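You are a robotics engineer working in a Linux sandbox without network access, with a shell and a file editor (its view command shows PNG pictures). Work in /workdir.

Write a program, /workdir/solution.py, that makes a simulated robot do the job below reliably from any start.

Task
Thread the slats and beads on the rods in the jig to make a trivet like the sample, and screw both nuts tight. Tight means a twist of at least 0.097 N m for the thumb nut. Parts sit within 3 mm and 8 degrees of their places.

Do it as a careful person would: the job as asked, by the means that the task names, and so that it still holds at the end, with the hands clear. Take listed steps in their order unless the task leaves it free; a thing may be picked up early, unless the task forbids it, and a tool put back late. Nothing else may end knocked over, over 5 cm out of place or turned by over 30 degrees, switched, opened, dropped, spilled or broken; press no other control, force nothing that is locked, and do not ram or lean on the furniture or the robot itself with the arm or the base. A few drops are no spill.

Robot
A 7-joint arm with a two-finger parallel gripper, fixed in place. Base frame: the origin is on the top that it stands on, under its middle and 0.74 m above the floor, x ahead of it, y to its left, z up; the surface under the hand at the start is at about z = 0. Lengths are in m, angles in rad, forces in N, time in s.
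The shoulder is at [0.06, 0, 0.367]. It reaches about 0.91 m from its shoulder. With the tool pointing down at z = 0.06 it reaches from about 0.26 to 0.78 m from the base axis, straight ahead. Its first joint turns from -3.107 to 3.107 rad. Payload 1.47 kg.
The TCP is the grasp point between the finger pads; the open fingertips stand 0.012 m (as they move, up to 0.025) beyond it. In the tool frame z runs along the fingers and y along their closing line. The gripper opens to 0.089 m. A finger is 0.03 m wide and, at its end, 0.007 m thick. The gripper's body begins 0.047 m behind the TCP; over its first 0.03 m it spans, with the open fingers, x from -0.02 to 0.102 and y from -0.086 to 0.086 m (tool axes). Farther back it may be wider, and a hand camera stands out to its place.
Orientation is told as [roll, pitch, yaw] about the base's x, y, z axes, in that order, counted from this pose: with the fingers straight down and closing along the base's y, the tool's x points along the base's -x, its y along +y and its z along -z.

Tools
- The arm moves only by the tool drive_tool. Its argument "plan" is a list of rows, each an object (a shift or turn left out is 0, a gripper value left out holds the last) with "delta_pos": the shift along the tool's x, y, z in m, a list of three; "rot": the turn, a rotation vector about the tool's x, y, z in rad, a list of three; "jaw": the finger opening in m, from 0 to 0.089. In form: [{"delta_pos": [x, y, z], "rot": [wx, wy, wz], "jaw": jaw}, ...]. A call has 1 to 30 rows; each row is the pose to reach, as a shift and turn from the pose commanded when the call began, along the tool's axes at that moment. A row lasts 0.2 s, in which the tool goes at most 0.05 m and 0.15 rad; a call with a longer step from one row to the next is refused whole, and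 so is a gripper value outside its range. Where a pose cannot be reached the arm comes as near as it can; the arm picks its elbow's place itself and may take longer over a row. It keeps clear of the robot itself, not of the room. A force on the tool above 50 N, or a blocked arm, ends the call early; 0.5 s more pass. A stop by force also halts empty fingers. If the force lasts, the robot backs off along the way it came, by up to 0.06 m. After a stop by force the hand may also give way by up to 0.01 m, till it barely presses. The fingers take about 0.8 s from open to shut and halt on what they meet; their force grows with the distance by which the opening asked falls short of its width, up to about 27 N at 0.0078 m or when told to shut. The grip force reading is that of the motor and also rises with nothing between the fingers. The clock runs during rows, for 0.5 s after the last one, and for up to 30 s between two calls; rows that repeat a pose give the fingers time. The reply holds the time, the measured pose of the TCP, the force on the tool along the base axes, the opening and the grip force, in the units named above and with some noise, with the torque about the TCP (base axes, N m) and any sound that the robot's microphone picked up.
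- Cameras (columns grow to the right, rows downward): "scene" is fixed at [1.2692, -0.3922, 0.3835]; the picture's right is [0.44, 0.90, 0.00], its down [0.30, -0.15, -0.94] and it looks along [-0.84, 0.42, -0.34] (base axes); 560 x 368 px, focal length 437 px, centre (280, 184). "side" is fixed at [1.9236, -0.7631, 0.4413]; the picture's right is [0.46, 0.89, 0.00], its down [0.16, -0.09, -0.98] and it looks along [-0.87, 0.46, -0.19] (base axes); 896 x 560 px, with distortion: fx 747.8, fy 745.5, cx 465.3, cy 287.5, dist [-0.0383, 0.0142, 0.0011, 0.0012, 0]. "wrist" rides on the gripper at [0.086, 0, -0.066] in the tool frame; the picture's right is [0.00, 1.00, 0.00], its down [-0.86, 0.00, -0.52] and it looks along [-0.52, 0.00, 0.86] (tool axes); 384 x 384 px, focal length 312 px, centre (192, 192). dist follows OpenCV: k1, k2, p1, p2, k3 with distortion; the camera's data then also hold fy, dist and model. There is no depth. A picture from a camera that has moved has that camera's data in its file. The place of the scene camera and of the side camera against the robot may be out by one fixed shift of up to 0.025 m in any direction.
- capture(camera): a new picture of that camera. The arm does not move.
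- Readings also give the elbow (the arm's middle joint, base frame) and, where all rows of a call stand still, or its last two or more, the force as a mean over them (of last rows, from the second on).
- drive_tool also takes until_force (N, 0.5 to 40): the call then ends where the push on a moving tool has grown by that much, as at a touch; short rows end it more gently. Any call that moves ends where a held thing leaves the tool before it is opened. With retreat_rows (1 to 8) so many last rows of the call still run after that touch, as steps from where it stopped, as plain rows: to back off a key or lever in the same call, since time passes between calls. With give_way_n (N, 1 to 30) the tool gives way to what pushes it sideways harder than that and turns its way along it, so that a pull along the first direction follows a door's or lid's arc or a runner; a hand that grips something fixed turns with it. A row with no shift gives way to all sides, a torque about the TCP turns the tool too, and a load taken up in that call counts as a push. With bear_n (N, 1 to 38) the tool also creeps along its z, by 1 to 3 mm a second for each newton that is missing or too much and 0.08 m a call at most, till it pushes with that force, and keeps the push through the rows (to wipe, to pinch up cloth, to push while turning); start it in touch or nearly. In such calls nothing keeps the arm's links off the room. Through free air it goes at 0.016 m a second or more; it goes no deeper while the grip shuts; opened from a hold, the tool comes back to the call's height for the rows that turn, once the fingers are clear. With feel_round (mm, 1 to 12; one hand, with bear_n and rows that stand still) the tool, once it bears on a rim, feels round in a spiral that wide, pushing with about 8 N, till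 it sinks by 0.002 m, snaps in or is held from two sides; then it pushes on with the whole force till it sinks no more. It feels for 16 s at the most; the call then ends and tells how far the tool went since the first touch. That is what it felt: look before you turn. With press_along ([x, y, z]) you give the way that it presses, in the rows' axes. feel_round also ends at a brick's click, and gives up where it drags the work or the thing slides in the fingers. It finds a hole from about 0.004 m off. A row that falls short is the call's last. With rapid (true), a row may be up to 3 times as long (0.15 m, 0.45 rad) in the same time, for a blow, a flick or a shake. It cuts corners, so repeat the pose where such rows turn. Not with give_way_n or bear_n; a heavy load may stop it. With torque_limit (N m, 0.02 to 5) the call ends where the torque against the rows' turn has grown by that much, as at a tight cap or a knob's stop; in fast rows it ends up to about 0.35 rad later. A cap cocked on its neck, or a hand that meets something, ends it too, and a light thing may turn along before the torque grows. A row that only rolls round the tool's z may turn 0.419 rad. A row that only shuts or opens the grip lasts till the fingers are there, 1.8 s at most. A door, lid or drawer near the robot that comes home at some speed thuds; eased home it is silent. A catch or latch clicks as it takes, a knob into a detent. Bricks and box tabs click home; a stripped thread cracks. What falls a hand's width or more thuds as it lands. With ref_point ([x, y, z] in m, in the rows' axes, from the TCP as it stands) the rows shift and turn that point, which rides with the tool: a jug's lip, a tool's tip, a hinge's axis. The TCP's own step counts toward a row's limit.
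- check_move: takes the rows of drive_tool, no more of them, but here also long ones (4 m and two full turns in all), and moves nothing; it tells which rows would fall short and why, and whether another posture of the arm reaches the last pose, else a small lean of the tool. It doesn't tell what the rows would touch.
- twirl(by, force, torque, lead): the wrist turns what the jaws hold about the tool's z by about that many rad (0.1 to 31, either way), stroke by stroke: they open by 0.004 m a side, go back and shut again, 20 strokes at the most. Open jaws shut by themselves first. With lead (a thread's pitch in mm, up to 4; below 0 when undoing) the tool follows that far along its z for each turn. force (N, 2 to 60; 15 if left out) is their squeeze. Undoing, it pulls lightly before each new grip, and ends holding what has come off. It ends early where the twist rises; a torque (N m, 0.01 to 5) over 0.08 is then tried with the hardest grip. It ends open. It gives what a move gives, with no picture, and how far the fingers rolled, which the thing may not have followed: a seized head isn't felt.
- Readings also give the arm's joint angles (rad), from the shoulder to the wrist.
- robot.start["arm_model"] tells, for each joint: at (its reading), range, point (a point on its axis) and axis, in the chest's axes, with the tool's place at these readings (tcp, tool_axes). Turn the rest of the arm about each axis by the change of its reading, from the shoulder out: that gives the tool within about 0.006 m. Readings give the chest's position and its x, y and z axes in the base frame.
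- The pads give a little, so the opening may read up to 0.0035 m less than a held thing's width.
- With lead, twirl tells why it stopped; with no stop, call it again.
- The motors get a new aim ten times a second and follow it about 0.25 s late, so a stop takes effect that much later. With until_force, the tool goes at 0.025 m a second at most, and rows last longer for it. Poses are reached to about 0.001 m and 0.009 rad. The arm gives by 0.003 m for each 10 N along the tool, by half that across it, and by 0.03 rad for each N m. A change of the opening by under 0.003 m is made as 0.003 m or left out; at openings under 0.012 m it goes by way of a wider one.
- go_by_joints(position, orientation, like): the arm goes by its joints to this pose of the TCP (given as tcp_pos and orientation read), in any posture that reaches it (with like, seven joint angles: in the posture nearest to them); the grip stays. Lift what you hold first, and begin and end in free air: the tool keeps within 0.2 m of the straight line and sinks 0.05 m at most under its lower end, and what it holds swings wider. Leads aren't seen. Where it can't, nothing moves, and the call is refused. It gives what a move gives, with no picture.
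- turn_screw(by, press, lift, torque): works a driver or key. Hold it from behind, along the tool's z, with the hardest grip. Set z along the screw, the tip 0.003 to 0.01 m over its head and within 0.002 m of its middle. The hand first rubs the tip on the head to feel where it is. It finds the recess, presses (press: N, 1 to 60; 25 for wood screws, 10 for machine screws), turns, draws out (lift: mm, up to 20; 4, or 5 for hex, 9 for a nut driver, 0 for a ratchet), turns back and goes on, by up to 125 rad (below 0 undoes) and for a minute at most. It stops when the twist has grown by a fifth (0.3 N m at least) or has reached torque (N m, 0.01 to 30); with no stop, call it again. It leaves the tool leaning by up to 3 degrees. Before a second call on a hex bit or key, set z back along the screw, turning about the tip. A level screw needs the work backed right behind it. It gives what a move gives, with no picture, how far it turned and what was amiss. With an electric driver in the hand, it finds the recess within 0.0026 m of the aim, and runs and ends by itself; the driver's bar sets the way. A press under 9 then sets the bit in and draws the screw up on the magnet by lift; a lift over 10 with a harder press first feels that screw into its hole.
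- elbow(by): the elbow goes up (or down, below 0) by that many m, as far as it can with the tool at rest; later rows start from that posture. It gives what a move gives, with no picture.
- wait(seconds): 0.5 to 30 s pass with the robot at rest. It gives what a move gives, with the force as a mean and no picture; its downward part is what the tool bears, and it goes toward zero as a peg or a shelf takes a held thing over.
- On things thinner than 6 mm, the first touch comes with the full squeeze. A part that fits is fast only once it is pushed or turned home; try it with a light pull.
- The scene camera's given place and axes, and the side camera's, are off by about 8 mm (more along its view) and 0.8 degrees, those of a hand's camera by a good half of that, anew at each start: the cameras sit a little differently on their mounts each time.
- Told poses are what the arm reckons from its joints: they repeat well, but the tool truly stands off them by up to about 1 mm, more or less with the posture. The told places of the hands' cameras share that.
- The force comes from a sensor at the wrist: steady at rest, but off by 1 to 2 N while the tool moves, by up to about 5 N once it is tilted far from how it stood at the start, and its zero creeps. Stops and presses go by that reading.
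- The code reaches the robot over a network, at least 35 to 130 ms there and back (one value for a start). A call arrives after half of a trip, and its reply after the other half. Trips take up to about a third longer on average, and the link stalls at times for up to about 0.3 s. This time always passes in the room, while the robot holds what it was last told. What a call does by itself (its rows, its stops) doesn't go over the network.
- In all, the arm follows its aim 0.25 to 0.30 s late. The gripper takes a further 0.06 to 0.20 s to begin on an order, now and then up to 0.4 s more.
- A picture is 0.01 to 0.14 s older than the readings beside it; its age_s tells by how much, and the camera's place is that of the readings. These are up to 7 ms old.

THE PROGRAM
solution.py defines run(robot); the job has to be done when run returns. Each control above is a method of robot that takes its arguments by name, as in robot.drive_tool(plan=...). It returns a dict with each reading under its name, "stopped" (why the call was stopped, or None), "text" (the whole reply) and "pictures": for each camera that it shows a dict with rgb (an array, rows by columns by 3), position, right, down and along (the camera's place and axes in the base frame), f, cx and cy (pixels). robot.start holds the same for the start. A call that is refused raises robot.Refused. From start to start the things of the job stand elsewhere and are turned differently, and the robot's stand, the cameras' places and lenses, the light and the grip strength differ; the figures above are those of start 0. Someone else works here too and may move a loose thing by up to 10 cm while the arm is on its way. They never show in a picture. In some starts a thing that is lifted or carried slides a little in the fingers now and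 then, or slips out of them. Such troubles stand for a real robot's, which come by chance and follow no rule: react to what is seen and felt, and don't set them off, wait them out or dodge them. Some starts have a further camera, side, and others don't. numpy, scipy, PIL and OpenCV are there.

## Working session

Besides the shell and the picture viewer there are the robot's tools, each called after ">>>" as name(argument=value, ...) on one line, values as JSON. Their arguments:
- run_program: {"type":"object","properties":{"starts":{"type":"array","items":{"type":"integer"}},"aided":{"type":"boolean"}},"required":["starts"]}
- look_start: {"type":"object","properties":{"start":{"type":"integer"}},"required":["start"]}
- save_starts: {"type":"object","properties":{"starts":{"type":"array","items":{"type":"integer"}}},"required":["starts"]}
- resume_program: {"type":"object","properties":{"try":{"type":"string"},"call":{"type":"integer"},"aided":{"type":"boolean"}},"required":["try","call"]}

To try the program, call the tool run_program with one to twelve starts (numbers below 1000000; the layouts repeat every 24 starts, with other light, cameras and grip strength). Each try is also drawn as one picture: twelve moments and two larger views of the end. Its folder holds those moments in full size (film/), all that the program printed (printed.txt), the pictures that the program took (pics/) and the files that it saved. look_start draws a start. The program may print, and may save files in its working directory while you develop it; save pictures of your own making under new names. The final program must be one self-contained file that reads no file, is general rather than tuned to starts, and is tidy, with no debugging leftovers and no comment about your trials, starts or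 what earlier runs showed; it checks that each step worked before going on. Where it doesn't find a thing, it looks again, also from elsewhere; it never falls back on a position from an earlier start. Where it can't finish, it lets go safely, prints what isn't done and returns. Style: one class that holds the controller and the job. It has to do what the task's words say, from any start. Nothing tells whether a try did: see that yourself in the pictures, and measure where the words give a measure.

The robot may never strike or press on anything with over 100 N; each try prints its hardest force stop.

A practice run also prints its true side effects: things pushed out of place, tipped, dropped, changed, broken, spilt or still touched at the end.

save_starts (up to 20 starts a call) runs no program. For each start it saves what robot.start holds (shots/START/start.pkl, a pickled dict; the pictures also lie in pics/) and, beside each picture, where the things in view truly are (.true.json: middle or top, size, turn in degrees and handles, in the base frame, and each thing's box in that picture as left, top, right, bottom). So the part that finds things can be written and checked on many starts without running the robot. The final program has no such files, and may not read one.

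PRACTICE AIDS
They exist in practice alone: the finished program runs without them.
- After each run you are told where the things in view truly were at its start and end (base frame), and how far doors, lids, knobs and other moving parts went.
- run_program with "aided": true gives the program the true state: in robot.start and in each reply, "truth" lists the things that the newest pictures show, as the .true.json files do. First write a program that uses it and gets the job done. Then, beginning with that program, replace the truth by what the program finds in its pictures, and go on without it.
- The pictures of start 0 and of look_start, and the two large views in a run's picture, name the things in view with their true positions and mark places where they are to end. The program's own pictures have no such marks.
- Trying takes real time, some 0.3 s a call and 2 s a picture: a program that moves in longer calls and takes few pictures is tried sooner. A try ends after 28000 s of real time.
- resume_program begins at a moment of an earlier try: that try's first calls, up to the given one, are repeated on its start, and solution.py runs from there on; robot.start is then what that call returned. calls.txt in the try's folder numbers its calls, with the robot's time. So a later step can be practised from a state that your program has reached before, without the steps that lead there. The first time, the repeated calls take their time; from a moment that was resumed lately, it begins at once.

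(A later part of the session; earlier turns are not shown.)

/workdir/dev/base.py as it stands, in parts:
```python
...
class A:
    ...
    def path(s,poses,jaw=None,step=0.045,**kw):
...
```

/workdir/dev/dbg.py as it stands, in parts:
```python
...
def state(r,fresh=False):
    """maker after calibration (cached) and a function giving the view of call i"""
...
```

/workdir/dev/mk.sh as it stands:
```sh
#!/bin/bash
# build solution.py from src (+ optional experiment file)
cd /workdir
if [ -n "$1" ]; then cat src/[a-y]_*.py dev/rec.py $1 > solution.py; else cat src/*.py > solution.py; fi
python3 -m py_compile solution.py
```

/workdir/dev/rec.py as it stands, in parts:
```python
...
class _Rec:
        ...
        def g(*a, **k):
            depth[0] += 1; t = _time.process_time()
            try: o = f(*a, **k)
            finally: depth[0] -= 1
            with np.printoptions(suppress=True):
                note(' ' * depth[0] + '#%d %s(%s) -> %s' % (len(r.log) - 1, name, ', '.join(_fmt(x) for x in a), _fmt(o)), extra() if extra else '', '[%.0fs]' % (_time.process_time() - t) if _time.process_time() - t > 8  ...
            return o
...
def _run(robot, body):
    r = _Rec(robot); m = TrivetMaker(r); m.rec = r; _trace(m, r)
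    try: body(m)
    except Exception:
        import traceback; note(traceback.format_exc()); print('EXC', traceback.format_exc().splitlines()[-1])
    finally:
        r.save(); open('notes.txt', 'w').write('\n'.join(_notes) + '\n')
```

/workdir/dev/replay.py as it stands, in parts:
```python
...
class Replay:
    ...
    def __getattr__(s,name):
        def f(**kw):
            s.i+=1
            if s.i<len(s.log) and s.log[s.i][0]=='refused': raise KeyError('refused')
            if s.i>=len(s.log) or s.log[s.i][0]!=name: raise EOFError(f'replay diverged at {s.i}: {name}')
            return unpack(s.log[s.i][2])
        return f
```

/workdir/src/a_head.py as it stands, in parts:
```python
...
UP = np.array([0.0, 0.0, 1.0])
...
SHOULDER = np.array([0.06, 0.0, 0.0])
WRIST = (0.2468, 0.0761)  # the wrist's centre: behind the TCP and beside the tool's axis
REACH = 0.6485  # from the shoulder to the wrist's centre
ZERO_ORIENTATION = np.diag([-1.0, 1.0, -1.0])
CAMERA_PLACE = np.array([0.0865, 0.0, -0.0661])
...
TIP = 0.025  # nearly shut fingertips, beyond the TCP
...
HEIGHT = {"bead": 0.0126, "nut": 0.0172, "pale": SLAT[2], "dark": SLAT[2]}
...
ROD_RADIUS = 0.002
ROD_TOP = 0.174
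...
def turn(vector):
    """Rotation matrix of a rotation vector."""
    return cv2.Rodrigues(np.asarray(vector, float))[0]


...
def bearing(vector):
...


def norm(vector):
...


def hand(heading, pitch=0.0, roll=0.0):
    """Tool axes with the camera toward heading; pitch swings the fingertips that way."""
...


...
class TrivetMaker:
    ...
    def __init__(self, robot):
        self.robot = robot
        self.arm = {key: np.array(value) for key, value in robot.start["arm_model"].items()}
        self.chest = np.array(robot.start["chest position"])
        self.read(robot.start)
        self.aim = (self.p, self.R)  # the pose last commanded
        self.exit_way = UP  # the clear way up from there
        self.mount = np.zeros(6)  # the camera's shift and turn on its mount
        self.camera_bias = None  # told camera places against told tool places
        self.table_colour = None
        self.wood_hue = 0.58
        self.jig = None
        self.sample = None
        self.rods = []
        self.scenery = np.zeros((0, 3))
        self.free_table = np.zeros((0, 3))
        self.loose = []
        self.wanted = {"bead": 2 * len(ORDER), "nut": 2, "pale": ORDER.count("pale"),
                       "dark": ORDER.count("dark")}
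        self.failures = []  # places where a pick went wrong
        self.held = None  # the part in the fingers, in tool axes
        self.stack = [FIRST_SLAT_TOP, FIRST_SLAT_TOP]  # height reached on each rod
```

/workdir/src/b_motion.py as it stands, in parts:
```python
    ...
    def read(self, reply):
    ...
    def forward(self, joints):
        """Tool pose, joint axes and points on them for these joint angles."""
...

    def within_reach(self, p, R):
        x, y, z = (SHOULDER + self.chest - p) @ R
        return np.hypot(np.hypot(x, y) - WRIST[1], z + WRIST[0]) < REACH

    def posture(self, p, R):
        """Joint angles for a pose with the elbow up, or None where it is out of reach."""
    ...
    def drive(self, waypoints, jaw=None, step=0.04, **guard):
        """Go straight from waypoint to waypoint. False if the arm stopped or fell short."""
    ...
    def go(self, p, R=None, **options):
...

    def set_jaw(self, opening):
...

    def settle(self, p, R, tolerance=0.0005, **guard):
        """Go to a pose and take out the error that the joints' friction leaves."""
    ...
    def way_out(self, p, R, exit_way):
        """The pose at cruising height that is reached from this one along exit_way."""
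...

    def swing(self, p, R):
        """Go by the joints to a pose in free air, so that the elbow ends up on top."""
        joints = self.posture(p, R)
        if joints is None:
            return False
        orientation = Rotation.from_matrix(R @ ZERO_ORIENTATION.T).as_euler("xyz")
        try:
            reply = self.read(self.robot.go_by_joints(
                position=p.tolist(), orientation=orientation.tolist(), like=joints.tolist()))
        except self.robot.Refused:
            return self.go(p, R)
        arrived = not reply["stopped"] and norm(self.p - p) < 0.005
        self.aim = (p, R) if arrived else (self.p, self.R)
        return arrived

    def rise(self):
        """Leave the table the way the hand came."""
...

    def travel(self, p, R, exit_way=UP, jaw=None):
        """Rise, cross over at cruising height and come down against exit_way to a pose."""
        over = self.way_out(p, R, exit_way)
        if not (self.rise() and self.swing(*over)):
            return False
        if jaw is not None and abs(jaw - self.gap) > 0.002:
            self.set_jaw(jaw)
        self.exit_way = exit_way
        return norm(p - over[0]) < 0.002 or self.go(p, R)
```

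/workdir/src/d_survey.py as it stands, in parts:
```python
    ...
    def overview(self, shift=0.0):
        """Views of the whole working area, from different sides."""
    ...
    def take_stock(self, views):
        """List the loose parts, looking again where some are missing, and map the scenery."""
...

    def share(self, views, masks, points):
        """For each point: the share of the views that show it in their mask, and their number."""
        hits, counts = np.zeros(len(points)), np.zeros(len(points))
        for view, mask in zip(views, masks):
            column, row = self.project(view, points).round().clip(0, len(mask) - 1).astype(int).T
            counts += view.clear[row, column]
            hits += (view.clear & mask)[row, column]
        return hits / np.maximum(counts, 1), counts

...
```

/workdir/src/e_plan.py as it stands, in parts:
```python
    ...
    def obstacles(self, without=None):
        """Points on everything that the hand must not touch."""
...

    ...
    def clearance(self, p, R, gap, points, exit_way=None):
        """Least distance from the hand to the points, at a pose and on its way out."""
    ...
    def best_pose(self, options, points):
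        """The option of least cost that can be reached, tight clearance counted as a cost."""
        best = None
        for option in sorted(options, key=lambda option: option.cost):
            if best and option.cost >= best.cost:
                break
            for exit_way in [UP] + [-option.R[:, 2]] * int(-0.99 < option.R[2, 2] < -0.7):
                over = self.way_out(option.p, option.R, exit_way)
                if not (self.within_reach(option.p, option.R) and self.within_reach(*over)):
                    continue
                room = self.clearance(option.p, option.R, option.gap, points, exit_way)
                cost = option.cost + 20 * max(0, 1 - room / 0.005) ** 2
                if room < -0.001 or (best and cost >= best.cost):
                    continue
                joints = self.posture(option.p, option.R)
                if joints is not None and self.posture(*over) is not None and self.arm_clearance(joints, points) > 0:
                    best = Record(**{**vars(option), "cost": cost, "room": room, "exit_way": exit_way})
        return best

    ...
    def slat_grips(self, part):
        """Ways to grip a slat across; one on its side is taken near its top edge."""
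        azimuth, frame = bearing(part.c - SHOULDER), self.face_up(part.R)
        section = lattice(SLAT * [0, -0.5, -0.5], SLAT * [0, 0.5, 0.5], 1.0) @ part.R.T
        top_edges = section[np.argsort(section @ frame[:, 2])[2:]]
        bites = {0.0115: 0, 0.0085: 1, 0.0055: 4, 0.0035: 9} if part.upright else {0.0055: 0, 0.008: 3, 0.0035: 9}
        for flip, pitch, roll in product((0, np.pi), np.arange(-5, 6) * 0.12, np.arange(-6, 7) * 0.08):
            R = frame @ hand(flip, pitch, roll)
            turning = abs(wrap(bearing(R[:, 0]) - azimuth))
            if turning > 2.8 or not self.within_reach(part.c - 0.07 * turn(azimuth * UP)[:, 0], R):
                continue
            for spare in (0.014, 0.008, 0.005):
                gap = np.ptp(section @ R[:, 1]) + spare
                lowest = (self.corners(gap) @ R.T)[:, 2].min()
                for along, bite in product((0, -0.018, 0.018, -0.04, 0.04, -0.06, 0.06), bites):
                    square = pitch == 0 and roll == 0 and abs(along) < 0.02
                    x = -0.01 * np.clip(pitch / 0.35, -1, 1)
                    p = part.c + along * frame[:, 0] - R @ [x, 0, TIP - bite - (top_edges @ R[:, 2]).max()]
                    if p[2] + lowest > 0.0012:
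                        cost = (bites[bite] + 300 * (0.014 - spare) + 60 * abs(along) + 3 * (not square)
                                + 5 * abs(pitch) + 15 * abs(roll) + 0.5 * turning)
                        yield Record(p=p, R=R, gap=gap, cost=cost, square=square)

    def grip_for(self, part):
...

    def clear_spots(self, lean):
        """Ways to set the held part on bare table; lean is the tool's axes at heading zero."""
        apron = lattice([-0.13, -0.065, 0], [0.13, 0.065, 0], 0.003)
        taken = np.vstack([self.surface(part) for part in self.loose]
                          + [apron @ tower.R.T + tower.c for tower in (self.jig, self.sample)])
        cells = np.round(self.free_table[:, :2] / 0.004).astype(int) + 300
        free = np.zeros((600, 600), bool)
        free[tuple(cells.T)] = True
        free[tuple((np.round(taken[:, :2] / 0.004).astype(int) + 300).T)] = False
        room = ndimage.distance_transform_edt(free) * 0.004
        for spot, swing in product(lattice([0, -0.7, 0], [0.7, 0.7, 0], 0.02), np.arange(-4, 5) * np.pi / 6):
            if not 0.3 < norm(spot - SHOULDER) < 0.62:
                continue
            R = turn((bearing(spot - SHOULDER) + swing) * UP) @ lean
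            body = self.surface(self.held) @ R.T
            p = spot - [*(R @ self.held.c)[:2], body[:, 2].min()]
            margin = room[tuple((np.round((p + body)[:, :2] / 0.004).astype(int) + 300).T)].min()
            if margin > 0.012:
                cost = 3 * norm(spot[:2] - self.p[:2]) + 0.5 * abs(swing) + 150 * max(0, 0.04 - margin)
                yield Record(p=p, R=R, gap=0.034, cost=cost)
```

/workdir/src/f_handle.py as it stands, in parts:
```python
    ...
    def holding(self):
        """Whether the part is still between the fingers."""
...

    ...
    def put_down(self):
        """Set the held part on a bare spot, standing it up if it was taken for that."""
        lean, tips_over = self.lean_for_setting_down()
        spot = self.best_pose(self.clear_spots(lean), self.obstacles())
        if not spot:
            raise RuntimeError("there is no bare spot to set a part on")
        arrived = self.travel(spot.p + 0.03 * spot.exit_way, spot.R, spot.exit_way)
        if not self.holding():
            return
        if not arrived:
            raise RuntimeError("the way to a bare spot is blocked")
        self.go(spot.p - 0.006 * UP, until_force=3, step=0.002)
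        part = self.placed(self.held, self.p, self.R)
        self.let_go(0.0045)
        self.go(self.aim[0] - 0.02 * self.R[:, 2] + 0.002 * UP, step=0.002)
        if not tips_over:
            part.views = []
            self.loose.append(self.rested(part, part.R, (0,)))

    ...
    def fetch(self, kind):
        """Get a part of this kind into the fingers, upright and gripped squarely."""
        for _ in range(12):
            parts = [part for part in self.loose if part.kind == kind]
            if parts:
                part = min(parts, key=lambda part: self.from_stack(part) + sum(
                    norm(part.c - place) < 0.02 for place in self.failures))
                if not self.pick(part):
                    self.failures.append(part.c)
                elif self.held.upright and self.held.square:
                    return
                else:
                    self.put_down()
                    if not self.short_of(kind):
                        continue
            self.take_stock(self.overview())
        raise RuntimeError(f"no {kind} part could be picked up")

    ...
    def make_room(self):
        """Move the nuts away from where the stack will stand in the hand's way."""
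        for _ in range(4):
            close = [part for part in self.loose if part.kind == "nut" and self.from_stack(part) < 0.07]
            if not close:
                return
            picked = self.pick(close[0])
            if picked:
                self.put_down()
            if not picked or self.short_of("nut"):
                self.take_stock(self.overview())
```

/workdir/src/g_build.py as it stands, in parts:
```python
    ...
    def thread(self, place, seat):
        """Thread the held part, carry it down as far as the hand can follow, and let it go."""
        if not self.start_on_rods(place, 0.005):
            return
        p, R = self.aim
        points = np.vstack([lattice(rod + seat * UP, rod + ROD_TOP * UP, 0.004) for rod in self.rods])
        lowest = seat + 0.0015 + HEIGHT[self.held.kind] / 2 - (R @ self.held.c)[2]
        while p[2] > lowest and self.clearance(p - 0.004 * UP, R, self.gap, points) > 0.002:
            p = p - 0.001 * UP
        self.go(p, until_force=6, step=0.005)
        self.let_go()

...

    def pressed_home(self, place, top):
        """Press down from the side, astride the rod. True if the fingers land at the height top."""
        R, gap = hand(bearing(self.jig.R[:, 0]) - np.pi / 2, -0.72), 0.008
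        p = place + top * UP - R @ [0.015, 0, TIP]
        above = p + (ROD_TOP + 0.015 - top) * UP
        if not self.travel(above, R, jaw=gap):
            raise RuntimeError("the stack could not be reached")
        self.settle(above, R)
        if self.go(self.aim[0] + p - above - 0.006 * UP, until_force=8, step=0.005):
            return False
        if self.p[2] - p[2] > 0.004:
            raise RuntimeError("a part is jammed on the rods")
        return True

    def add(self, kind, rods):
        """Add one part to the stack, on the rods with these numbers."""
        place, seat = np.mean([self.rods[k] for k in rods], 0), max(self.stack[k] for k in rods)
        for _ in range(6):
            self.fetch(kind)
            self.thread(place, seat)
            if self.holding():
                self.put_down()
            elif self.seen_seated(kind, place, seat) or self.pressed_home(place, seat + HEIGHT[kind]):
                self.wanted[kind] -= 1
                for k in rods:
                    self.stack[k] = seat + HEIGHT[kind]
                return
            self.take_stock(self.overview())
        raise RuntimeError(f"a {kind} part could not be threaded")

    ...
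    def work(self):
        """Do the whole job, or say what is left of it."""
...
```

```bash
cd /workdir && cp -r src /tmp/src_bak_018 && python3 - <<'E'
import re
def sub(f,a,b,n=1):
    s=open(f).read(); assert s.count(a)>=1,(f,a); 
    if n: assert s.count(a)==n,(f,a,s.count(a))
    open(f,'w').write(s.replace(a,b))
sub('src/a_head.py','''REACH = 0.6485  # from the shoulder to the wrist's centre
''','''REACH = (0.165, 0.6485)  # from the shoulder to the wrist's centre
''')
sub('src/a_head.py','''        self.failures = []  # places where a pick went wrong
''','''        self.failures = []  # places where a pick went wrong
        self.barred = []  # poses that the arm could not get to
        self.searches = 0
''')
sub('src/b_motion.py','''    def within_reach(self, p, R):
        x, y, z = (SHOULDER + self.chest - p) @ R
        return np.hypot(np.hypot(x, y) - WRIST[1], z + WRIST[0]) < REACH
''','''    def stretch(self, p, R):
        """Distance from the shoulder to the wrist's centre, for one or more places of the tool."""
        x, y, z = ((SHOULDER + self.chest - p) @ R).T
        return np.hypot(np.hypot(x, y) - WRIST[1], z + WRIST[0])

    def within_reach(self, p, R):
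        stretch = self.stretch(p, R)
        return REACH[0] < stretch.min() and stretch.max() < REACH[1]
''')
sub('src/b_motion.py','''        except self.robot.Refused:
            return self.go(p, R)
''','''        except self.robot.Refused:
            way = zip(np.linspace(self.aim[0], p, 5), np.linspace(self.joints, joints, 5))
            return self.drive([(place, self.forward(angles)[1]) for place, angles in way][1:-1] + [(p, R)])
''')
sub('src/b_motion.py','''        """Go by the joints to a pose in free air, so that the elbow ends up on top."""''',
'''        """Go to a pose in free air, by the joints if that is allowed, so that the elbow ends on top."""''')
sub('src/b_motion.py','''        over = self.way_out(p, R, exit_way)
        if not (self.rise() and self.swing(*over)):
            return False
        if jaw is not None and abs(jaw - self.gap) > 0.002:
            self.set_jaw(jaw)
        self.exit_way = exit_way
        return norm(p - over[0]) < 0.002 or self.go(p, R)
''','''        over = self.way_out(p, R, exit_way)
        if not self.rise():
            return False
        if self.swing(*over):
            if jaw is not None and abs(jaw - self.gap) > 0.002:
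                self.set_jaw(jaw)
            self.exit_way = exit_way
            if norm(p - over[0]) < 0.002 or self.go(p, R):
                return True
        if not self.reply["stopped"]:
            self.barred.append((p, R))
        return False
''')
sub('src/e_plan.py','''            for exit_way in [UP] + [-option.R[:, 2]] * int(-0.99 < option.R[2, 2] < -0.7):
                over = self.way_out(option.p, option.R, exit_way)
                if not (self.within_reach(option.p, option.R) and self.within_reach(*over)):
                    continue
''','''            if any(norm(option.p - p) < 0.06 and norm(option.R[:, 2] - R[:, 2]) < 0.1 for p, R in self.barred):
                continue
            for exit_way in [UP] + [-option.R[:, 2]] * int(-0.99 < option.R[2, 2] < -0.7):
                over = self.way_out(option.p, option.R, exit_way)
                if not self.within_reach(np.linspace(option.p, over[0], 8), option.R):
                    continue
''')
sub('src/e_plan.py','''not self.within_reach(part.c - 0.07 * turn(azimuth * UP)[:, 0], R):''','''self.stretch(part.c - 0.07 * turn(azimuth * UP)[:, 0], R) > REACH[1]:''')
sub('src/e_plan.py','''            if margin > 0.012:
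''','''            if margin > 0.012 and self.stretch(p + 0.15 * UP, R) > 0.23:
''')
sub('src/f_handle.py','''        spot = self.best_pose(self.clear_spots(lean), self.obstacles())
        if not spot:
            raise RuntimeError("there is no bare spot to set a part on")
        arrived = self.travel(spot.p + 0.03 * spot.exit_way, spot.R, spot.exit_way)
        if not self.holding():
            return
        if not arrived:
            raise RuntimeError("the way to a bare spot is blocked")
''','''        for _ in range(4):
            spot = self.best_pose(self.clear_spots(lean), self.obstacles())
            arrived = spot and self.travel(spot.p + 0.03 * spot.exit_way, spot.R, spot.exit_way)
            if not self.holding():
                return
            if arrived:
                break
        else:
            raise RuntimeError("no bare spot to set a part on could be reached")
''')
sub('src/f_handle.py','self.take_stock(self.overview())','self.search()',0)
sub('src/g_build.py','self.take_stock(self.overview())','self.search()',0)
sub('src/d_survey.py','''    def share(self, views''','''    def search(self):
        """Look the table over anew, after something was not where it should be."""
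        self.searches += 1
        if self.searches > 14:
            raise RuntimeError("too many steps have gone wrong")
        self.take_stock(self.overview())

    def share(self, views''')
sub('src/g_build.py','self.clearance(p - 0.004 * UP, R, self.gap, points) > 0.002','self.clearance(p - 0.001 * UP, R, self.gap, points) > 0.002')
s=open('src/g_build.py').read()
a=s.index('    def pressed_home'); b=s.index('    def add(')
s=s[:a]+'''    def pressed_home(self, kind, place, seat):
        """Press on a threaded part from the side. True if the fingers land on it at its seat."""
        R, gap = hand(bearing(self.jig.R[:, 0]) - np.pi / 2, -0.72), 0.024
        top = place + (seat + HEIGHT[kind]) * UP - R @ [0.015, 0, TIP]
        if not self.travel(top + (ROD_TOP - seat) * UP, R, jaw=gap):
            raise RuntimeError("the stack could not be reached")
        if not self.go(top + 0.006 * UP, until_force=8, step=0.005):
            raise RuntimeError("a part is jammed on the rods")
        beside_rod = (gap / 2 - ROD_RADIUS - 0.0013) * R[:, 1] * (kind == "bead")
        self.settle(top + 0.006 * UP + beside_rod, R, until_force=4)
        landed = not self.go(self.aim[0] - 0.012 * UP, until_force=6, step=0.002)
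        self.go(top + 0.008 * UP)
        return landed

'''+s[b:]
s=s.replace('self.pressed_home(place, seat + HEIGHT[kind])','self.pressed_home(kind, place, seat)')
open('src/g_build.py','w').write(s)
E
cat > dev/e6.py <<'E'
def body(m):
    seen = m.seen_seated; count = [0]
    def seen2(kind, place, seat):
        count[0] += 1; o = seen(kind, place, seat)
        return o and count[0] not in (2, 6, 13)
    m.seen_seated = seen2
    m.work()
def run(robot): _run(robot, body)
E
cat > dev/e7.py <<'E'
def run(robot): _run(robot, lambda m: m.work())
E
cat > dev/summ.py <<'E'
"""print only what is unusual in the notes of runs"""
import sys,re,glob,os
for pat in sys.argv[1:]:
  for d in sorted(glob.glob('/workdir/runs/'+pat)):
    if not os.path.exists(d+'/notes.txt'): print('==',d,'no notes'); continue
    L=open(d+'/notes.txt').read().split('\n')
    print('==',os.path.basename(d),open(d+'/printed.txt').read().strip()[-200:],'| refused',sum('REFUSED' in l for l in L),'stock',sum('take_stock' in l for l in L),'putdown',sum('put_down' in l for l in L),'calls',re.findall(r'#(\d+)',' '.join(L))[-1])
    for i,l in enumerate(L):
        s=l.strip()
        nxt=' '.join(L[i+1:i+2])
        if 'drive stopped' in s and ('put_down' in nxt or 'tighten' in nxt or 'torque grew' in s or 'pressed_home' in nxt): continue
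        if 'TEXT' in s or 'drive stopped' in s or '-> False' in s or 'swing False' in s or 'Error' in s or 'pressed_home' in s or 'feel_for' in s or ('grip_for' in s and '-> None' in s) or ('nut_height' in s and '-> None' in s): print('  ',s[:190])
        elif 'tighten' in s: print('  ',s[:48],s[s.index('grip'):][:10])
E
cd dev && cat > t_near.py <<'E'
from dbg import *
import time
m,view=state('017_start4')
vs=[view(i) for i in m.caps[:17]]
m.take_stock(vs)
for c in ((.164,-.06),(.18,-.103),(.14,-.181),(.15,-.058),(.168,.015),(.201,-.087),(.239,-.083),(.272,.062),(.08,-.195),(.038,-.231),(.213,-.074),(.188,.133)):
    p=Record(kind='bead',c=np.array([*c,.0063]),R=np.eye(3),upright=True)
    m.loose=[p]; sc=m.scenery; m.scenery=sc[sc[:,2]>0.05]
    t=time.time(); g=m.grip_for(p); m.scenery=sc
    print(c,None if not g else (g.p*1000,'tilt %.0f'%np.degrees(np.arccos(-g.R[2,2]*.999999)),'cost %.1f room %.1f'%(g.cost,g.room*1000),g.exit_way,m.posture(g.p,g.R)),'%.1fs'%(time.time()-t))
E
rm -f /tmp/state_017*; sed -i 's/return unpack(s.log\[s.i\]\[2\])/return unpack(s.log[s.i][2])/' replay.py; python3 t_near.py
```

```text
(0.164, -0.06) (array([168.16, -61.11,  31.45]), 'tilt 30', 'cost 9.8 room 10.1', array([ 0.48, -0.13,  0.87]), array([-0.45,  0.3 ,  0.  ,  2.94, -0.23,  0.43,  0.04])) 0.1s
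(0.18, -0.103) (array([ 179.68, -102.85,   30.91]), 'tilt 20', 'cost 7.9 room 9.7', array([0., 0., 1.]), array([-0.73,  0.26,  0.  ,  2.97, -0.37,  0.27,  0.1 ])) 0.1s
(0.14, -0.181) (array([ 141.76, -184.98,   29.51]), 'tilt 10', 'cost 5.4 room 12.3', array([0., 0., 1.]), array([-1.16,  0.28,  0.  ,  2.97, -0.  ,  0.07,  0.  ])) 0.1s
(0.15, -0.058) (array([154.3 , -58.21,  31.45]), 'tilt 30', 'cost 10.0 room 7.3', array([ 0.5 , -0.02,  0.87]), array([-0.43,  0.29,  0.  ,  2.98, -0.49,  0.41,  0.12])) 0.1s
(0.168, 0.015) (array([172.27,  15.59,  31.45]), 'tilt 30', 'cost 9.7 room 19.9', array([0.5 , 0.07, 0.87]), array([ 0.14,  0.29,  0.  ,  2.97, -0.  ,  0.41,  0.  ])) 0.1s
(0.201, -0.087) (array([200.7 , -86.82,  30.91]), 'tilt 20', 'cost 7.8 room 20.0', array([0., 0., 1.]), array([-0.55,  0.26,  0.  ,  2.95, -0.  ,  0.27,  0.  ])) 0.1s
(0.239, -0.083) (array([242.95, -84.83,  29.51]), 'tilt 10', 'cost 5.4 room 20.0', array([0., 0., 1.]), array([-0.44,  0.28,  0.  ,  2.98, -0.  ,  0.06,  0.  ])) 0.1s
(0.272, 0.062) (array([276.35,  62.1 ,  29.51]), 'tilt 10', 'cost 5.6 room 8.8', array([0., 0., 1.]), array([ 0.36,  0.3 ,  0.  ,  2.89,  0.46,  0.13, -0.12])) 0.1s
(0.08, -0.195) (array([  80.44, -199.33,   29.51]), 'tilt 10', 'cost 5.4 room 20.0', array([0., 0., 1.]), array([-1.47,  0.28,  0.  ,  2.98, -0.  ,  0.06,  0.  ])) 0.1s
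(0.038, -0.231) (array([  37.1 , -240.46,   28.27]), 'tilt 0', 'cost 2.0 room 20.0', array([0., 0., 1.]), array([-1.67,  0.34,  0.  ,  2.97,  0.  , -0.17, -0.  ])) 0.0s
(0.213, -0.074) (array([212.68, -73.85,  30.91]), 'tilt 20', 'cost 7.8 room 20.0', array([0., 0., 1.]), array([-0.45,  0.27,  0.  ,  2.94, -0.  ,  0.28,  0.  ])) 0.1s
(0.188, 0.133) (array([192.57, 125.43,  31.27]), 'tilt 40', 'cost 18.1 room 2.8', array([ 0.33, -0.55,  0.76]), array([ 0.23,  0.4 ,  0.  ,  2.86,  1.38,  0.67, -0.17])) 1.0s
```

```bash
cd /workdir && sed -i 's/REACH = (0.165, 0.6485)/REACH = (0.15, 0.6485)/' src/a_head.py && dev/mk.sh dev/e6.py
```

```text
(no output)
```

>>> run_program(starts=[0,2,10,11,17,21,23,4], aided=true)

```text
start 0: the program ran to its end; ended at 990 s after 784 calls; force stops 0; side effects: none; picture: runs/018_start0/film.png
truly, at the start (base frame, m): black bead middle [0.456, 0.018, 0.006], turned 8.0 degrees; pale slat middle [0.704, -0.054, 0.008], turned 92.0 degrees; black bead middle [0.41, 0.212, 0.006], turned -3.0 degrees; black bead middle [0.482, 0.194, 0.006], turned -43.0 degrees; dark slat middle [0.794, -0.06, 0.014], turned 118.0 degrees; black bead middle [0.604, 0.22, 0.006], turned -6.0 degrees; black bead middle [0.52, 0.158, 0.006], turned 45.0 degrees; pale slat middle [0.892, -0.053, 0.017], turned -107.0 degrees; black bead middle [0.399, -0.101, 0.006], turned -10.0 degrees; black bead middle [0.578, -0.063, 0.006], turned -160.0 degrees; dark slat middle [0.86, 0.115, 0.015], turned -68.0 degrees; black bead middle [0.656, -0.008, 0.006], turned 95.0 degrees; black bead middle [0.53, -0.012, 0.006], turned 117.0 degrees; pale slat middle [0.744, 0.219, 0.008], turned 18.0 degrees; thumb nut middle [0.64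, 0.239, 0.009], turned -168.0 degrees; thumb nut middle [0.637, -0.043, 0.009], turned 109.0 degrees
truly, at the end (base frame, m): black bead middle [0.628, 0.078, 0.143], turned 68.0 degrees; black bead middle [0.532, 0.078, 0.033], turned 25.0 degrees; pale slat middle [0.58, 0.078, 0.047], turned 180.0 degrees; black bead middle [0.628, 0.078, 0.115], turned -23.0 degrees; black bead middle [0.532, 0.078, 0.088], turned -63.0 degrees; dark slat middle [0.579, 0.078, 0.074], turned 180.0 degrees; black bead middle [0.532, 0.079, 0.115], turned -23.0 degrees; black bead middle [0.628, 0.078, 0.033], turned -4.0 degrees; pale slat middle [0.893, -0.053, 0.016], turned -107.0 degrees; black bead middle [0.531, 0.078, 0.143], turned 10.0 degrees; black bead middle [0.628, 0.078, 0.088], turned -145.0 degrees; dark slat middle [0.58, 0.078, 0.129], turned 0.0 degrees; black bead middle [0.532, 0.078, 0.061], turned 120.0 degrees; black bead middle [0.628, 0.078, 0.061], turned 111.0 degrees; pale slat middle [0.58, 0.078, 0.102], turned 0.0 degrees; thumb nut middle [0.64, 0.239, 0.009], turned -168.0 degrees
Not finished: no pale part could be picked up. Still to be fitted: 2 x nut, 1 x pale.

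start 2: the program ran to its end; ended at 325 s after 232 calls; force stops 0; side effects: none; picture: runs/018_start2/film.png
truly, at the start (base frame, m): black bead middle [0.359, -0.273, 0.006], turned 168.0 degrees; black bead middle [0.213, -0.074, 0.006], turned -117.0 degrees; pale slat middle [0.653, -0.258, 0.008], turned -160.0 degrees; black bead middle [0.557, 0.013, 0.006], turned -4.0 degrees; black bead middle [0.221, -0.138, 0.006], turned -31.0 degrees; dark slat middle [0.713, 0.095, 0.008], turned -23.0 degrees; black bead middle [0.745, -0.1, 0.006], turned 0.0 degrees; black bead middle [0.504, -0.278, 0.006], turned -34.0 degrees; pale slat middle [0.855, -0.044, 0.016], turned 19.0 degrees; black bead middle [0.459, -0.183, 0.006], turned 86.0 degrees; black bead middle [0.426, 0.03, 0.006], turned 150.0 degrees; dark slat middle [0.855, 0.104, 0.008], turned -87.0 degrees; black bead middle [0.501, -0.172, 0.006], turned 84.0 degrees; black bead middle [0.39, -0.121, 0.018], turned 102.0 degrees; pale slat middle [0.662, 0.001, 0.008], turned 162.0 degrees; thumb nut middle [0.415, 0.067, 0.009], turned 122.0 degrees
truly, at the end (base frame, m): black bead middle [0.359, -0.273, 0.006], turned 168.0 degrees; black bead middle [0.213, -0.074, 0.006], turned -117.0 degrees; pale slat middle [0.653, -0.258, 0.008], turned -160.0 degrees; black bead middle [0.532, -0.072, 0.033], turned -11.0 degrees; black bead middle [0.221, -0.138, 0.006], turned -31.0 degrees; dark slat middle [0.713, 0.095, 0.008], turned -23.0 degrees; black bead middle [0.628, -0.072, 0.033], turned 36.0 degrees; black bead middle [0.504, -0.278, 0.006], turned -34.0 degrees; pale slat middle [0.855, -0.044, 0.016], turned 19.0 degrees; black bead middle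 [0.459, -0.183, 0.006], turned 86.0 degrees; black bead middle [0.426, 0.03, 0.006], turned 150.0 degrees; dark slat middle [0.855, 0.104, 0.008], turned -87.0 degrees; black bead middle [0.628, -0.072, 0.046], turned 101.0 degrees; black bead middle [0.39, -0.121, 0.018], turned 102.0 degrees; pale slat middle [0.58, -0.072, 0.056], turned 180.0 degrees; thumb nut middle [0.415, 0.067, 0.009], turned 122.0 degrees
Not finished: a part is jammed on the rods. Still to be fitted: 8 x bead, 2 x nut, 3 x pale, 2 x dark.

start 10: the program ran to its end; ended at 306 s after 226 calls; force stops 0; side effects: none; picture: runs/018_start10/film.png
truly, at the start (base frame, m): black bead middle [0.386, -0.154, 0.006], turned 178.0 degrees; black bead middle [0.456, -0.156, 0.006], turned 85.0 degrees; pale slat middle [0.746, -0.294, 0.008], turned 172.0 degrees; black bead middle [0.403, 0.064, 0.006], turned -1.0 degrees; black bead middle [0.168, 0.015, 0.006], turned 6.0 degrees; dark slat middle [0.863, -0.158, 0.008], turned -89.0 degrees; black bead middle [0.399, -0.246, 0.006], turned 16.0 degrees; black bead middle [0.496, -0.2, 0.006], turned 64.0 degrees; pale slat middle [0.579, 0.002, 0.008], turned 11.0 degrees; black bead middle [0.357, -0.014, 0.006], turned 136.0 degrees; black bead middle [0.366, -0.204, 0.006], turned 39.0 degrees; dark slat middle [0.761, 0.113, 0.008], turned 120.0 degrees; black bead middle [0.482, 0.1, 0.006], turned 43.0 degrees; black bead middle [0.423, 0.013, 0.006], turned 66.0 degrees; pale slat middle [0.591, -0.202, 0.008], turned -56.0 degrees; thumb nut middle [0.226, -0.288, 0.009], turned -118.0 degrees
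truly, at the end (base frame, m): black bead middle [0.528, -0.072, 0.033], turned -157.0 degrees; black bead middle [0.528, -0.073, 0.046], turned 138.0 degrees; pale slat middle [0.746, -0.294, 0.008], turned 172.0 degrees; black bead middle [0.403, 0.064, 0.006], turned -1.0 degrees; black bead middle [0.168, 0.015, 0.006], turned 6.0 degrees; dark slat middle [0.863, -0.158, 0.008], turned -89.0 degrees; black bead middle [0.399, -0.246, 0.006], turned 16.0 degrees; black bead middle [0.496, -0.2, 0.006], turned 64.0 degrees; pale slat middle [0.48, -0.072, 0.056], turned 0.0 degrees; black bead middle [0.432, -0.073, 0.033], turned 146.0 degrees; black bead middle [0.366, -0.204, 0.006], turned 39.0 degrees; dark slat middle [0.761, 0.113, 0.008], turned 120.0 degrees; black bead middle [0.482, 0.1, 0.006], turned 43.0 degrees; black bead middle [0.423, 0.013, 0.006], turned 66.0 degrees; pale slat middle [0.591, -0.202, 0.008], turned -56.0 degrees; thumb nut middle [0.226, -0.288, 0.009], turned -118.0 degrees
Not finished: a part is jammed on the rods. Still to be fitted: 8 x bead, 2 x nut, 3 x pale, 2 x dark.

start 11: the program ran to its end; ended at 1668 s after 1085 calls; force stops 0; side effects: none; picture: runs/018_start11/film.png
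truly, at the start (base frame, m): black bead middle [0.424, 0.028, 0.006], turned 37.0 degrees; black bead middle [0.244, -0.234, 0.006], turned -64.0 degrees; pale slat middle [0.528, -0.175, 0.008], turned -36.0 degrees; black bead middle [0.172, -0.164, 0.006], turned -118.0 degrees; black bead middle [0.41, -0.185, 0.006], turned -104.0 degrees; dark slat middle [0.71, -0.186, 0.014], turned -84.0 degrees; black bead middle [0.417, -0.226, 0.006], turned 166.0 degrees; black bead middle [0.648, 0.021, 0.006], turned -21.0 degrees; pale slat middle [0.863, -0.174, 0.013], turned 117.0 degrees; black bead middle [0.139, -0.244, 0.006], turned 144.0 degrees; black bead middle [0.394, -0.123, 0.006], turned -68.0 degrees; dark slat middle [0.861, -0.066, 0.016], turned 3.0 degrees; black bead middle [0.493, 0.063, 0.006], turned 127.0 degrees; black bead middle [0.331, 0.036, 0.006], turned -129.0 degrees; pale slat middle [0.631, 0.111, 0.008], turned 142.0 degrees; thumb nut middle [0.524, -0.258, 0.009], turned -129.0 degrees
truly, at the end (base frame, m): black bead middle [0.482, -0.072, 0.061], turned 45.0 degrees; black bead middle [0.577, -0.072, 0.116], turned -33.0 degrees; pale slat middle [0.53, -0.073, 0.047], turned 0.0 degrees; black bead middle [0.482, -0.072, 0.143], turned -68.0 degrees; black bead middle [0.578, -0.072, 0.061], turned -95.0 degrees; dark slat middle [0.529, -0.072, 0.13], turned 0.0 degrees; black bead middle [0.482, -0.072, 0.088], turned -165.0 degrees; black bead middle [0.577, -0.072, 0.033], turned -16.0 degrees; pale slat middle [0.53, -0.073, 0.157], turned 180.0 degrees; black bead middle [0.577, -0.073, 0.143], turned -153.0 degrees; black bead middle [0.482, -0.072, 0.033], turned -67.0 degrees; dark slat middle [0.529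, -0.072, 0.075], turned 0.0 degrees; black bead middle [0.482, -0.072, 0.116], turned 112.0 degrees; black bead middle [0.577, -0.072, 0.088], turned -147.0 degrees; pale slat middle [0.53, -0.072, 0.102], turned -180.0 degrees; thumb nut middle [0.482, -0.072, 0.173], turned -163.0 degrees
The trivet is built and both nuts are tight.

start 17: the program ran to its end; ended at 1095 s after 855 calls; force stops 0; side effects: none; picture: runs/018_start17/film.png
truly, at the start (base frame, m): black bead middle [0.462, 0.002, 0.006], turned -22.0 degrees; black bead middle [0.396, 0.222, 0.006], turned -96.0 degrees; pale slat middle [0.888, -0.023, 0.015], turned 79.0 degrees; black bead middle [0.505, -0.026, 0.006], turned -12.0 degrees; black bead middle [0.692, -0.058, 0.006], turned -145.0 degrees; dark slat middle [0.709, 0.059, 0.009], turned -89.0 degrees; black bead middle [0.517, 0.142, 0.006], turned -79.0 degrees; black bead middle [0.519, 0.236, 0.006], turned -94.0 degrees; pale slat middle [0.756, -0.118, 0.008], turned 1.0 degrees; black bead middle [0.506, 0.01, 0.006], turned 46.0 degrees; black bead middle [0.531, 0.272, 0.006], turned 11.0 degrees; dark slat middle [0.826, 0.247, 0.008], turned -15.0 degrees; black bead middle [0.62, 0.155, 0.006], turned -34.0 degrees; black bead middle [0.496, -0.13, 0.006], turned 112.0 degrees; pale slat middle [0.749, 0.012, 0.008], turned -92.0 degrees; thumb nut middle [0.244, 0.053, 0.009], turned 178.0 degrees
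truly, at the end (base frame, m): black bead middle [0.627, 0.079, 0.061], turned -32.0 degrees; black bead middle [0.627, 0.078, 0.116], turned -82.0 degrees; pale slat middle [0.888, -0.023, 0.015], turned 79.0 degrees; black bead middle [0.531, 0.078, 0.088], turned -27.0 degrees; black bead middle [0.627, 0.078, 0.088], turned -147.0 degrees; dark slat middle [0.709, 0.059, 0.009], turned -89.0 degrees; black bead middle [0.531, 0.079, 0.033], turned -169.0 degrees; black bead middle [0.531, 0.078, 0.116], turned -112.0 degrees; pale slat middle [0.579, 0.078, 0.102], turned 0.0 degrees; black bead middle [0.627, 0.079, 0.033], turned 36.0 degrees; black bead middle [0.531, 0.272, 0.006], turned 11.0 degrees; dark slat middle [0.579, 0.078, 0.074], turned 0.0 degrees; black bead middle [0.531, 0.079, 0.061], turned -110.0 degrees; black bead middle [0.496, -0.13, 0.006], turned 112.0 degrees; pale slat middle [0.579, 0.078, 0.047], turned 0.0 degrees; thumb nut middle [0.244, 0.053, 0.009], turned 178.0 degrees
Not finished: no dark part could be picked up. Still to be fitted: 2 x bead, 2 x nut, 1 x pale, 1 x dark.

start 21: the program ran to its end; ended at 1351 s after 865 calls; force stops 1, the hardest at 50 N; side effects: none; picture: runs/018_start21/film.png
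truly, at the start (base frame, m): black bead middle [0.287, -0.296, 0.006], turned 146.0 degrees; black bead middle [0.11, -0.501, 0.006], turned -49.0 degrees; pale slat middle [0.213, -0.52, 0.008], turned 85.0 degrees; black bead middle [0.187, -0.42, 0.006], turned -72.0 degrees; black bead middle [0.283, -0.244, 0.006], turned -98.0 degrees; dark slat middle [0.357, -0.51, 0.008], turned -144.0 degrees; black bead middle [0.346, -0.33, 0.006], turned -26.0 degrees; black bead middle [0.15, -0.058, 0.006], turned 5.0 degrees; pale slat middle [0.428, -0.274, 0.008], turned 21.0 degrees; black bead middle [0.127, -0.324, 0.018], turned -97.0 degrees; black bead middle [0.201, -0.087, 0.006], turned -125.0 degrees; dark slat middle [0.36, -0.673, 0.013], turned 152.0 degrees; black bead middle [0.058, -0.303, 0.018], turned 116.0 degrees; black bead middle [0.358, -0.236, 0.006], turned 95.0 degrees; pale slat middle [0.51, -0.427, 0.008], turned -45.0 degrees; thumb nut middle [0.148, -0.47, 0.009], turned -152.0 degrees
truly, at the end (base frame, m): black bead middle [0.255, -0.356, 0.033], turned -149.0 degrees; black bead middle [0.322, -0.424, 0.116], turned -23.0 degrees; pale slat middle [0.289, -0.39, 0.047], turned 135.0 degrees; black bead middle [0.255, -0.356, 0.061], turned -34.0 degrees; black bead middle [0.323, -0.424, 0.061], turned -108.0 degrees; dark slat middle [0.289, -0.391, 0.075], turned -45.0 degrees; black bead middle [0.322, -0.425, 0.033], turned 79.0 degrees; black bead middle [0.322, -0.424, 0.143], turned -22.0 degrees; pale slat middle [0.288, -0.391, 0.157], turned -45.0 degrees; black bead middle [0.254, -0.356, 0.088], turned -79.0 degrees; black bead middle [0.255, -0.357, 0.143], turned -140.0 degrees; dark slat middle [0.288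, -0.39, 0.13], turned 135.0 degrees; black bead middle [0.255, -0.357, 0.116], turned 161.0 degrees; black bead middle [0.322, -0.425, 0.088], turned 82.0 degrees; pale slat middle [0.288, -0.39, 0.102], turned -45.0 degrees; thumb nut middle [0.322, -0.424, 0.173], turned 149.0 degrees
The trivet is built and both nuts are tight.

start 23: the program ran to its end; ended at 1988 s after 1380 calls; force stops 0; side effects: none; picture: runs/018_start23/film.png
truly, at the start (base frame, m): black bead middle [0.515, -0.157, 0.006], turned 100.0 degrees; black bead middle [0.282, -0.178, 0.006], turned -89.0 degrees; pale slat middle [0.795, -0.109, 0.015], turned -54.0 degrees; black bead middle [0.53, -0.091, 0.006], turned -161.0 degrees; black bead middle [0.573, 0.13, 0.006], turned -78.0 degrees; dark slat middle [0.677, -0.082, 0.008], turned 65.0 degrees; black bead middle [0.242, 0.205, 0.006], turned 87.0 degrees; black bead middle [0.188, 0.133, 0.006], turned 1.0 degrees; pale slat middle [0.868, 0.007, 0.017], turned 173.0 degrees; black bead middle [0.478, 0.183, 0.006], turned -139.0 degrees; black bead middle [0.407, 0.216, 0.006], turned -59.0 degrees; dark slat middle [0.585, 0.271, 0.008], turned 162.0 degrees; black bead middle [0.518, 0.124, 0.006], turned -165.0 degrees; pale slat middle [0.765, 0.149, 0.008], turned -159.0 degrees; thumb nut middle [0.515, 0.201, 0.009], turned 98.0 degrees; thumb nut middle [0.42, -0.119, 0.009], turned -163.0 degrees
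truly, at the end (base frame, m): black bead middle [0.481, 0.027, 0.088], turned 128.0 degrees; black bead middle [0.481, 0.027, 0.115], turned -45.0 degrees; pale slat middle [0.529, 0.027, 0.102], turned 0.0 degrees; black bead middle [0.482, 0.028, 0.061], turned -135.0 degrees; black bead middle [0.577, 0.028, 0.033], turned -101.0 degrees; dark slat middle [0.529, 0.027, 0.074], turned 0.0 degrees; black bead middle [0.577, 0.027, 0.115], turned 68.0 degrees; black bead middle [0.481, 0.028, 0.143], turned -22.0 degrees; pale slat middle [0.868, 0.007, 0.017], turned 173.0 degrees; black bead middle [0.577, 0.027, 0.061], turned -144.0 degrees; black bead middle [0.577, 0.027, 0.088], turned -76.0 degrees; dark slat middle [0.529, 0.028, 0.129], turned 180.0 degrees; black bead middle [0.482, 0.028, 0.033], turned -172.0 degrees; black bead middle [0.481, 0.027, 0.156], turned 23.0 degrees; pale slat middle [0.53, 0.027, 0.047], turned 180.0 degrees; thumb nut middle [0.515, 0.201, 0.009], turned 98.0 degrees
Not finished: too many steps have gone wrong. Still to be fitted: 2 x bead, 2 x nut, 1 x pale.

start 4: the program ran to its end; ended at 1473 s after 934 calls; force stops 0; side effects: none; picture: runs/018_start4/film.png
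truly, at the start (base frame, m): black bead middle [0.333, -0.237, 0.006], turned 61.0 degrees; black bead middle [0.539, -0.139, 0.006], turned 107.0 degrees; pale slat middle [0.668, -0.166, 0.013], turned -9.0 degrees; black bead middle [0.496, -0.186, 0.006], turned 9.0 degrees; black bead middle [0.164, -0.06, 0.006], turned 12.0 degrees; dark slat middle [0.584, -0.28, 0.008], turned -177.0 degrees; black bead middle [0.368, 0.042, 0.006], turned 173.0 degrees; black bead middle [0.402, -0.132, 0.006], turned 174.0 degrees; pale slat middle [0.778, -0.047, 0.018], turned 12.0 degrees; black bead middle [0.18, -0.103, 0.006], turned -109.0 degrees; black bead middle [0.436, -0.174, 0.006], turned 92.0 degrees; dark slat middle [0.577, 0.076, 0.008], turned 146.0 degrees; black bead middle [0.14, -0.181, 0.006], turned 77.0 degrees; black bead middle [0.271, 0.062, 0.006], turned 136.0 degrees; pale slat middle [0.729, 0.101, 0.008], turned 74.0 degrees; thumb nut middle [0.26, -0.113, 0.021], turned -176.0 degrees
truly, at the end (base frame, m): black bead middle [0.578, -0.073, 0.088], turned 113.0 degrees; black bead middle [0.482, -0.072, 0.033], turned 86.0 degrees; pale slat middle [0.53, -0.072, 0.047], turned 0.0 degrees; black bead middle [0.578, -0.073, 0.061], turned 50.0 degrees; black bead middle [0.578, -0.073, 0.116], turned 22.0 degrees; dark slat middle [0.531, -0.072, 0.13], turned 180.0 degrees; black bead middle [0.483, -0.072, 0.088], turned 151.0 degrees; black bead middle [0.578, -0.072, 0.033], turned -131.0 degrees; pale slat middle [0.53, -0.072, 0.102], turned 0.0 degrees; black bead middle [0.483, -0.072, 0.143], turned -81.0 degrees; black bead middle [0.483, -0.072, 0.061], turned 87.0 degrees; dark slat middle [0.53, -0.072, 0.075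], turned 180.0 degrees; black bead middle [0.578, -0.073, 0.143], turned 149.0 degrees; black bead middle [0.482, -0.072, 0.116], turned 113.0 degrees; pale slat middle [0.53, -0.073, 0.157], turned 0.0 degrees; thumb nut middle [0.578, -0.072, 0.173], turned 113.0 degrees
The trivet is built and both nuts are tight.
```

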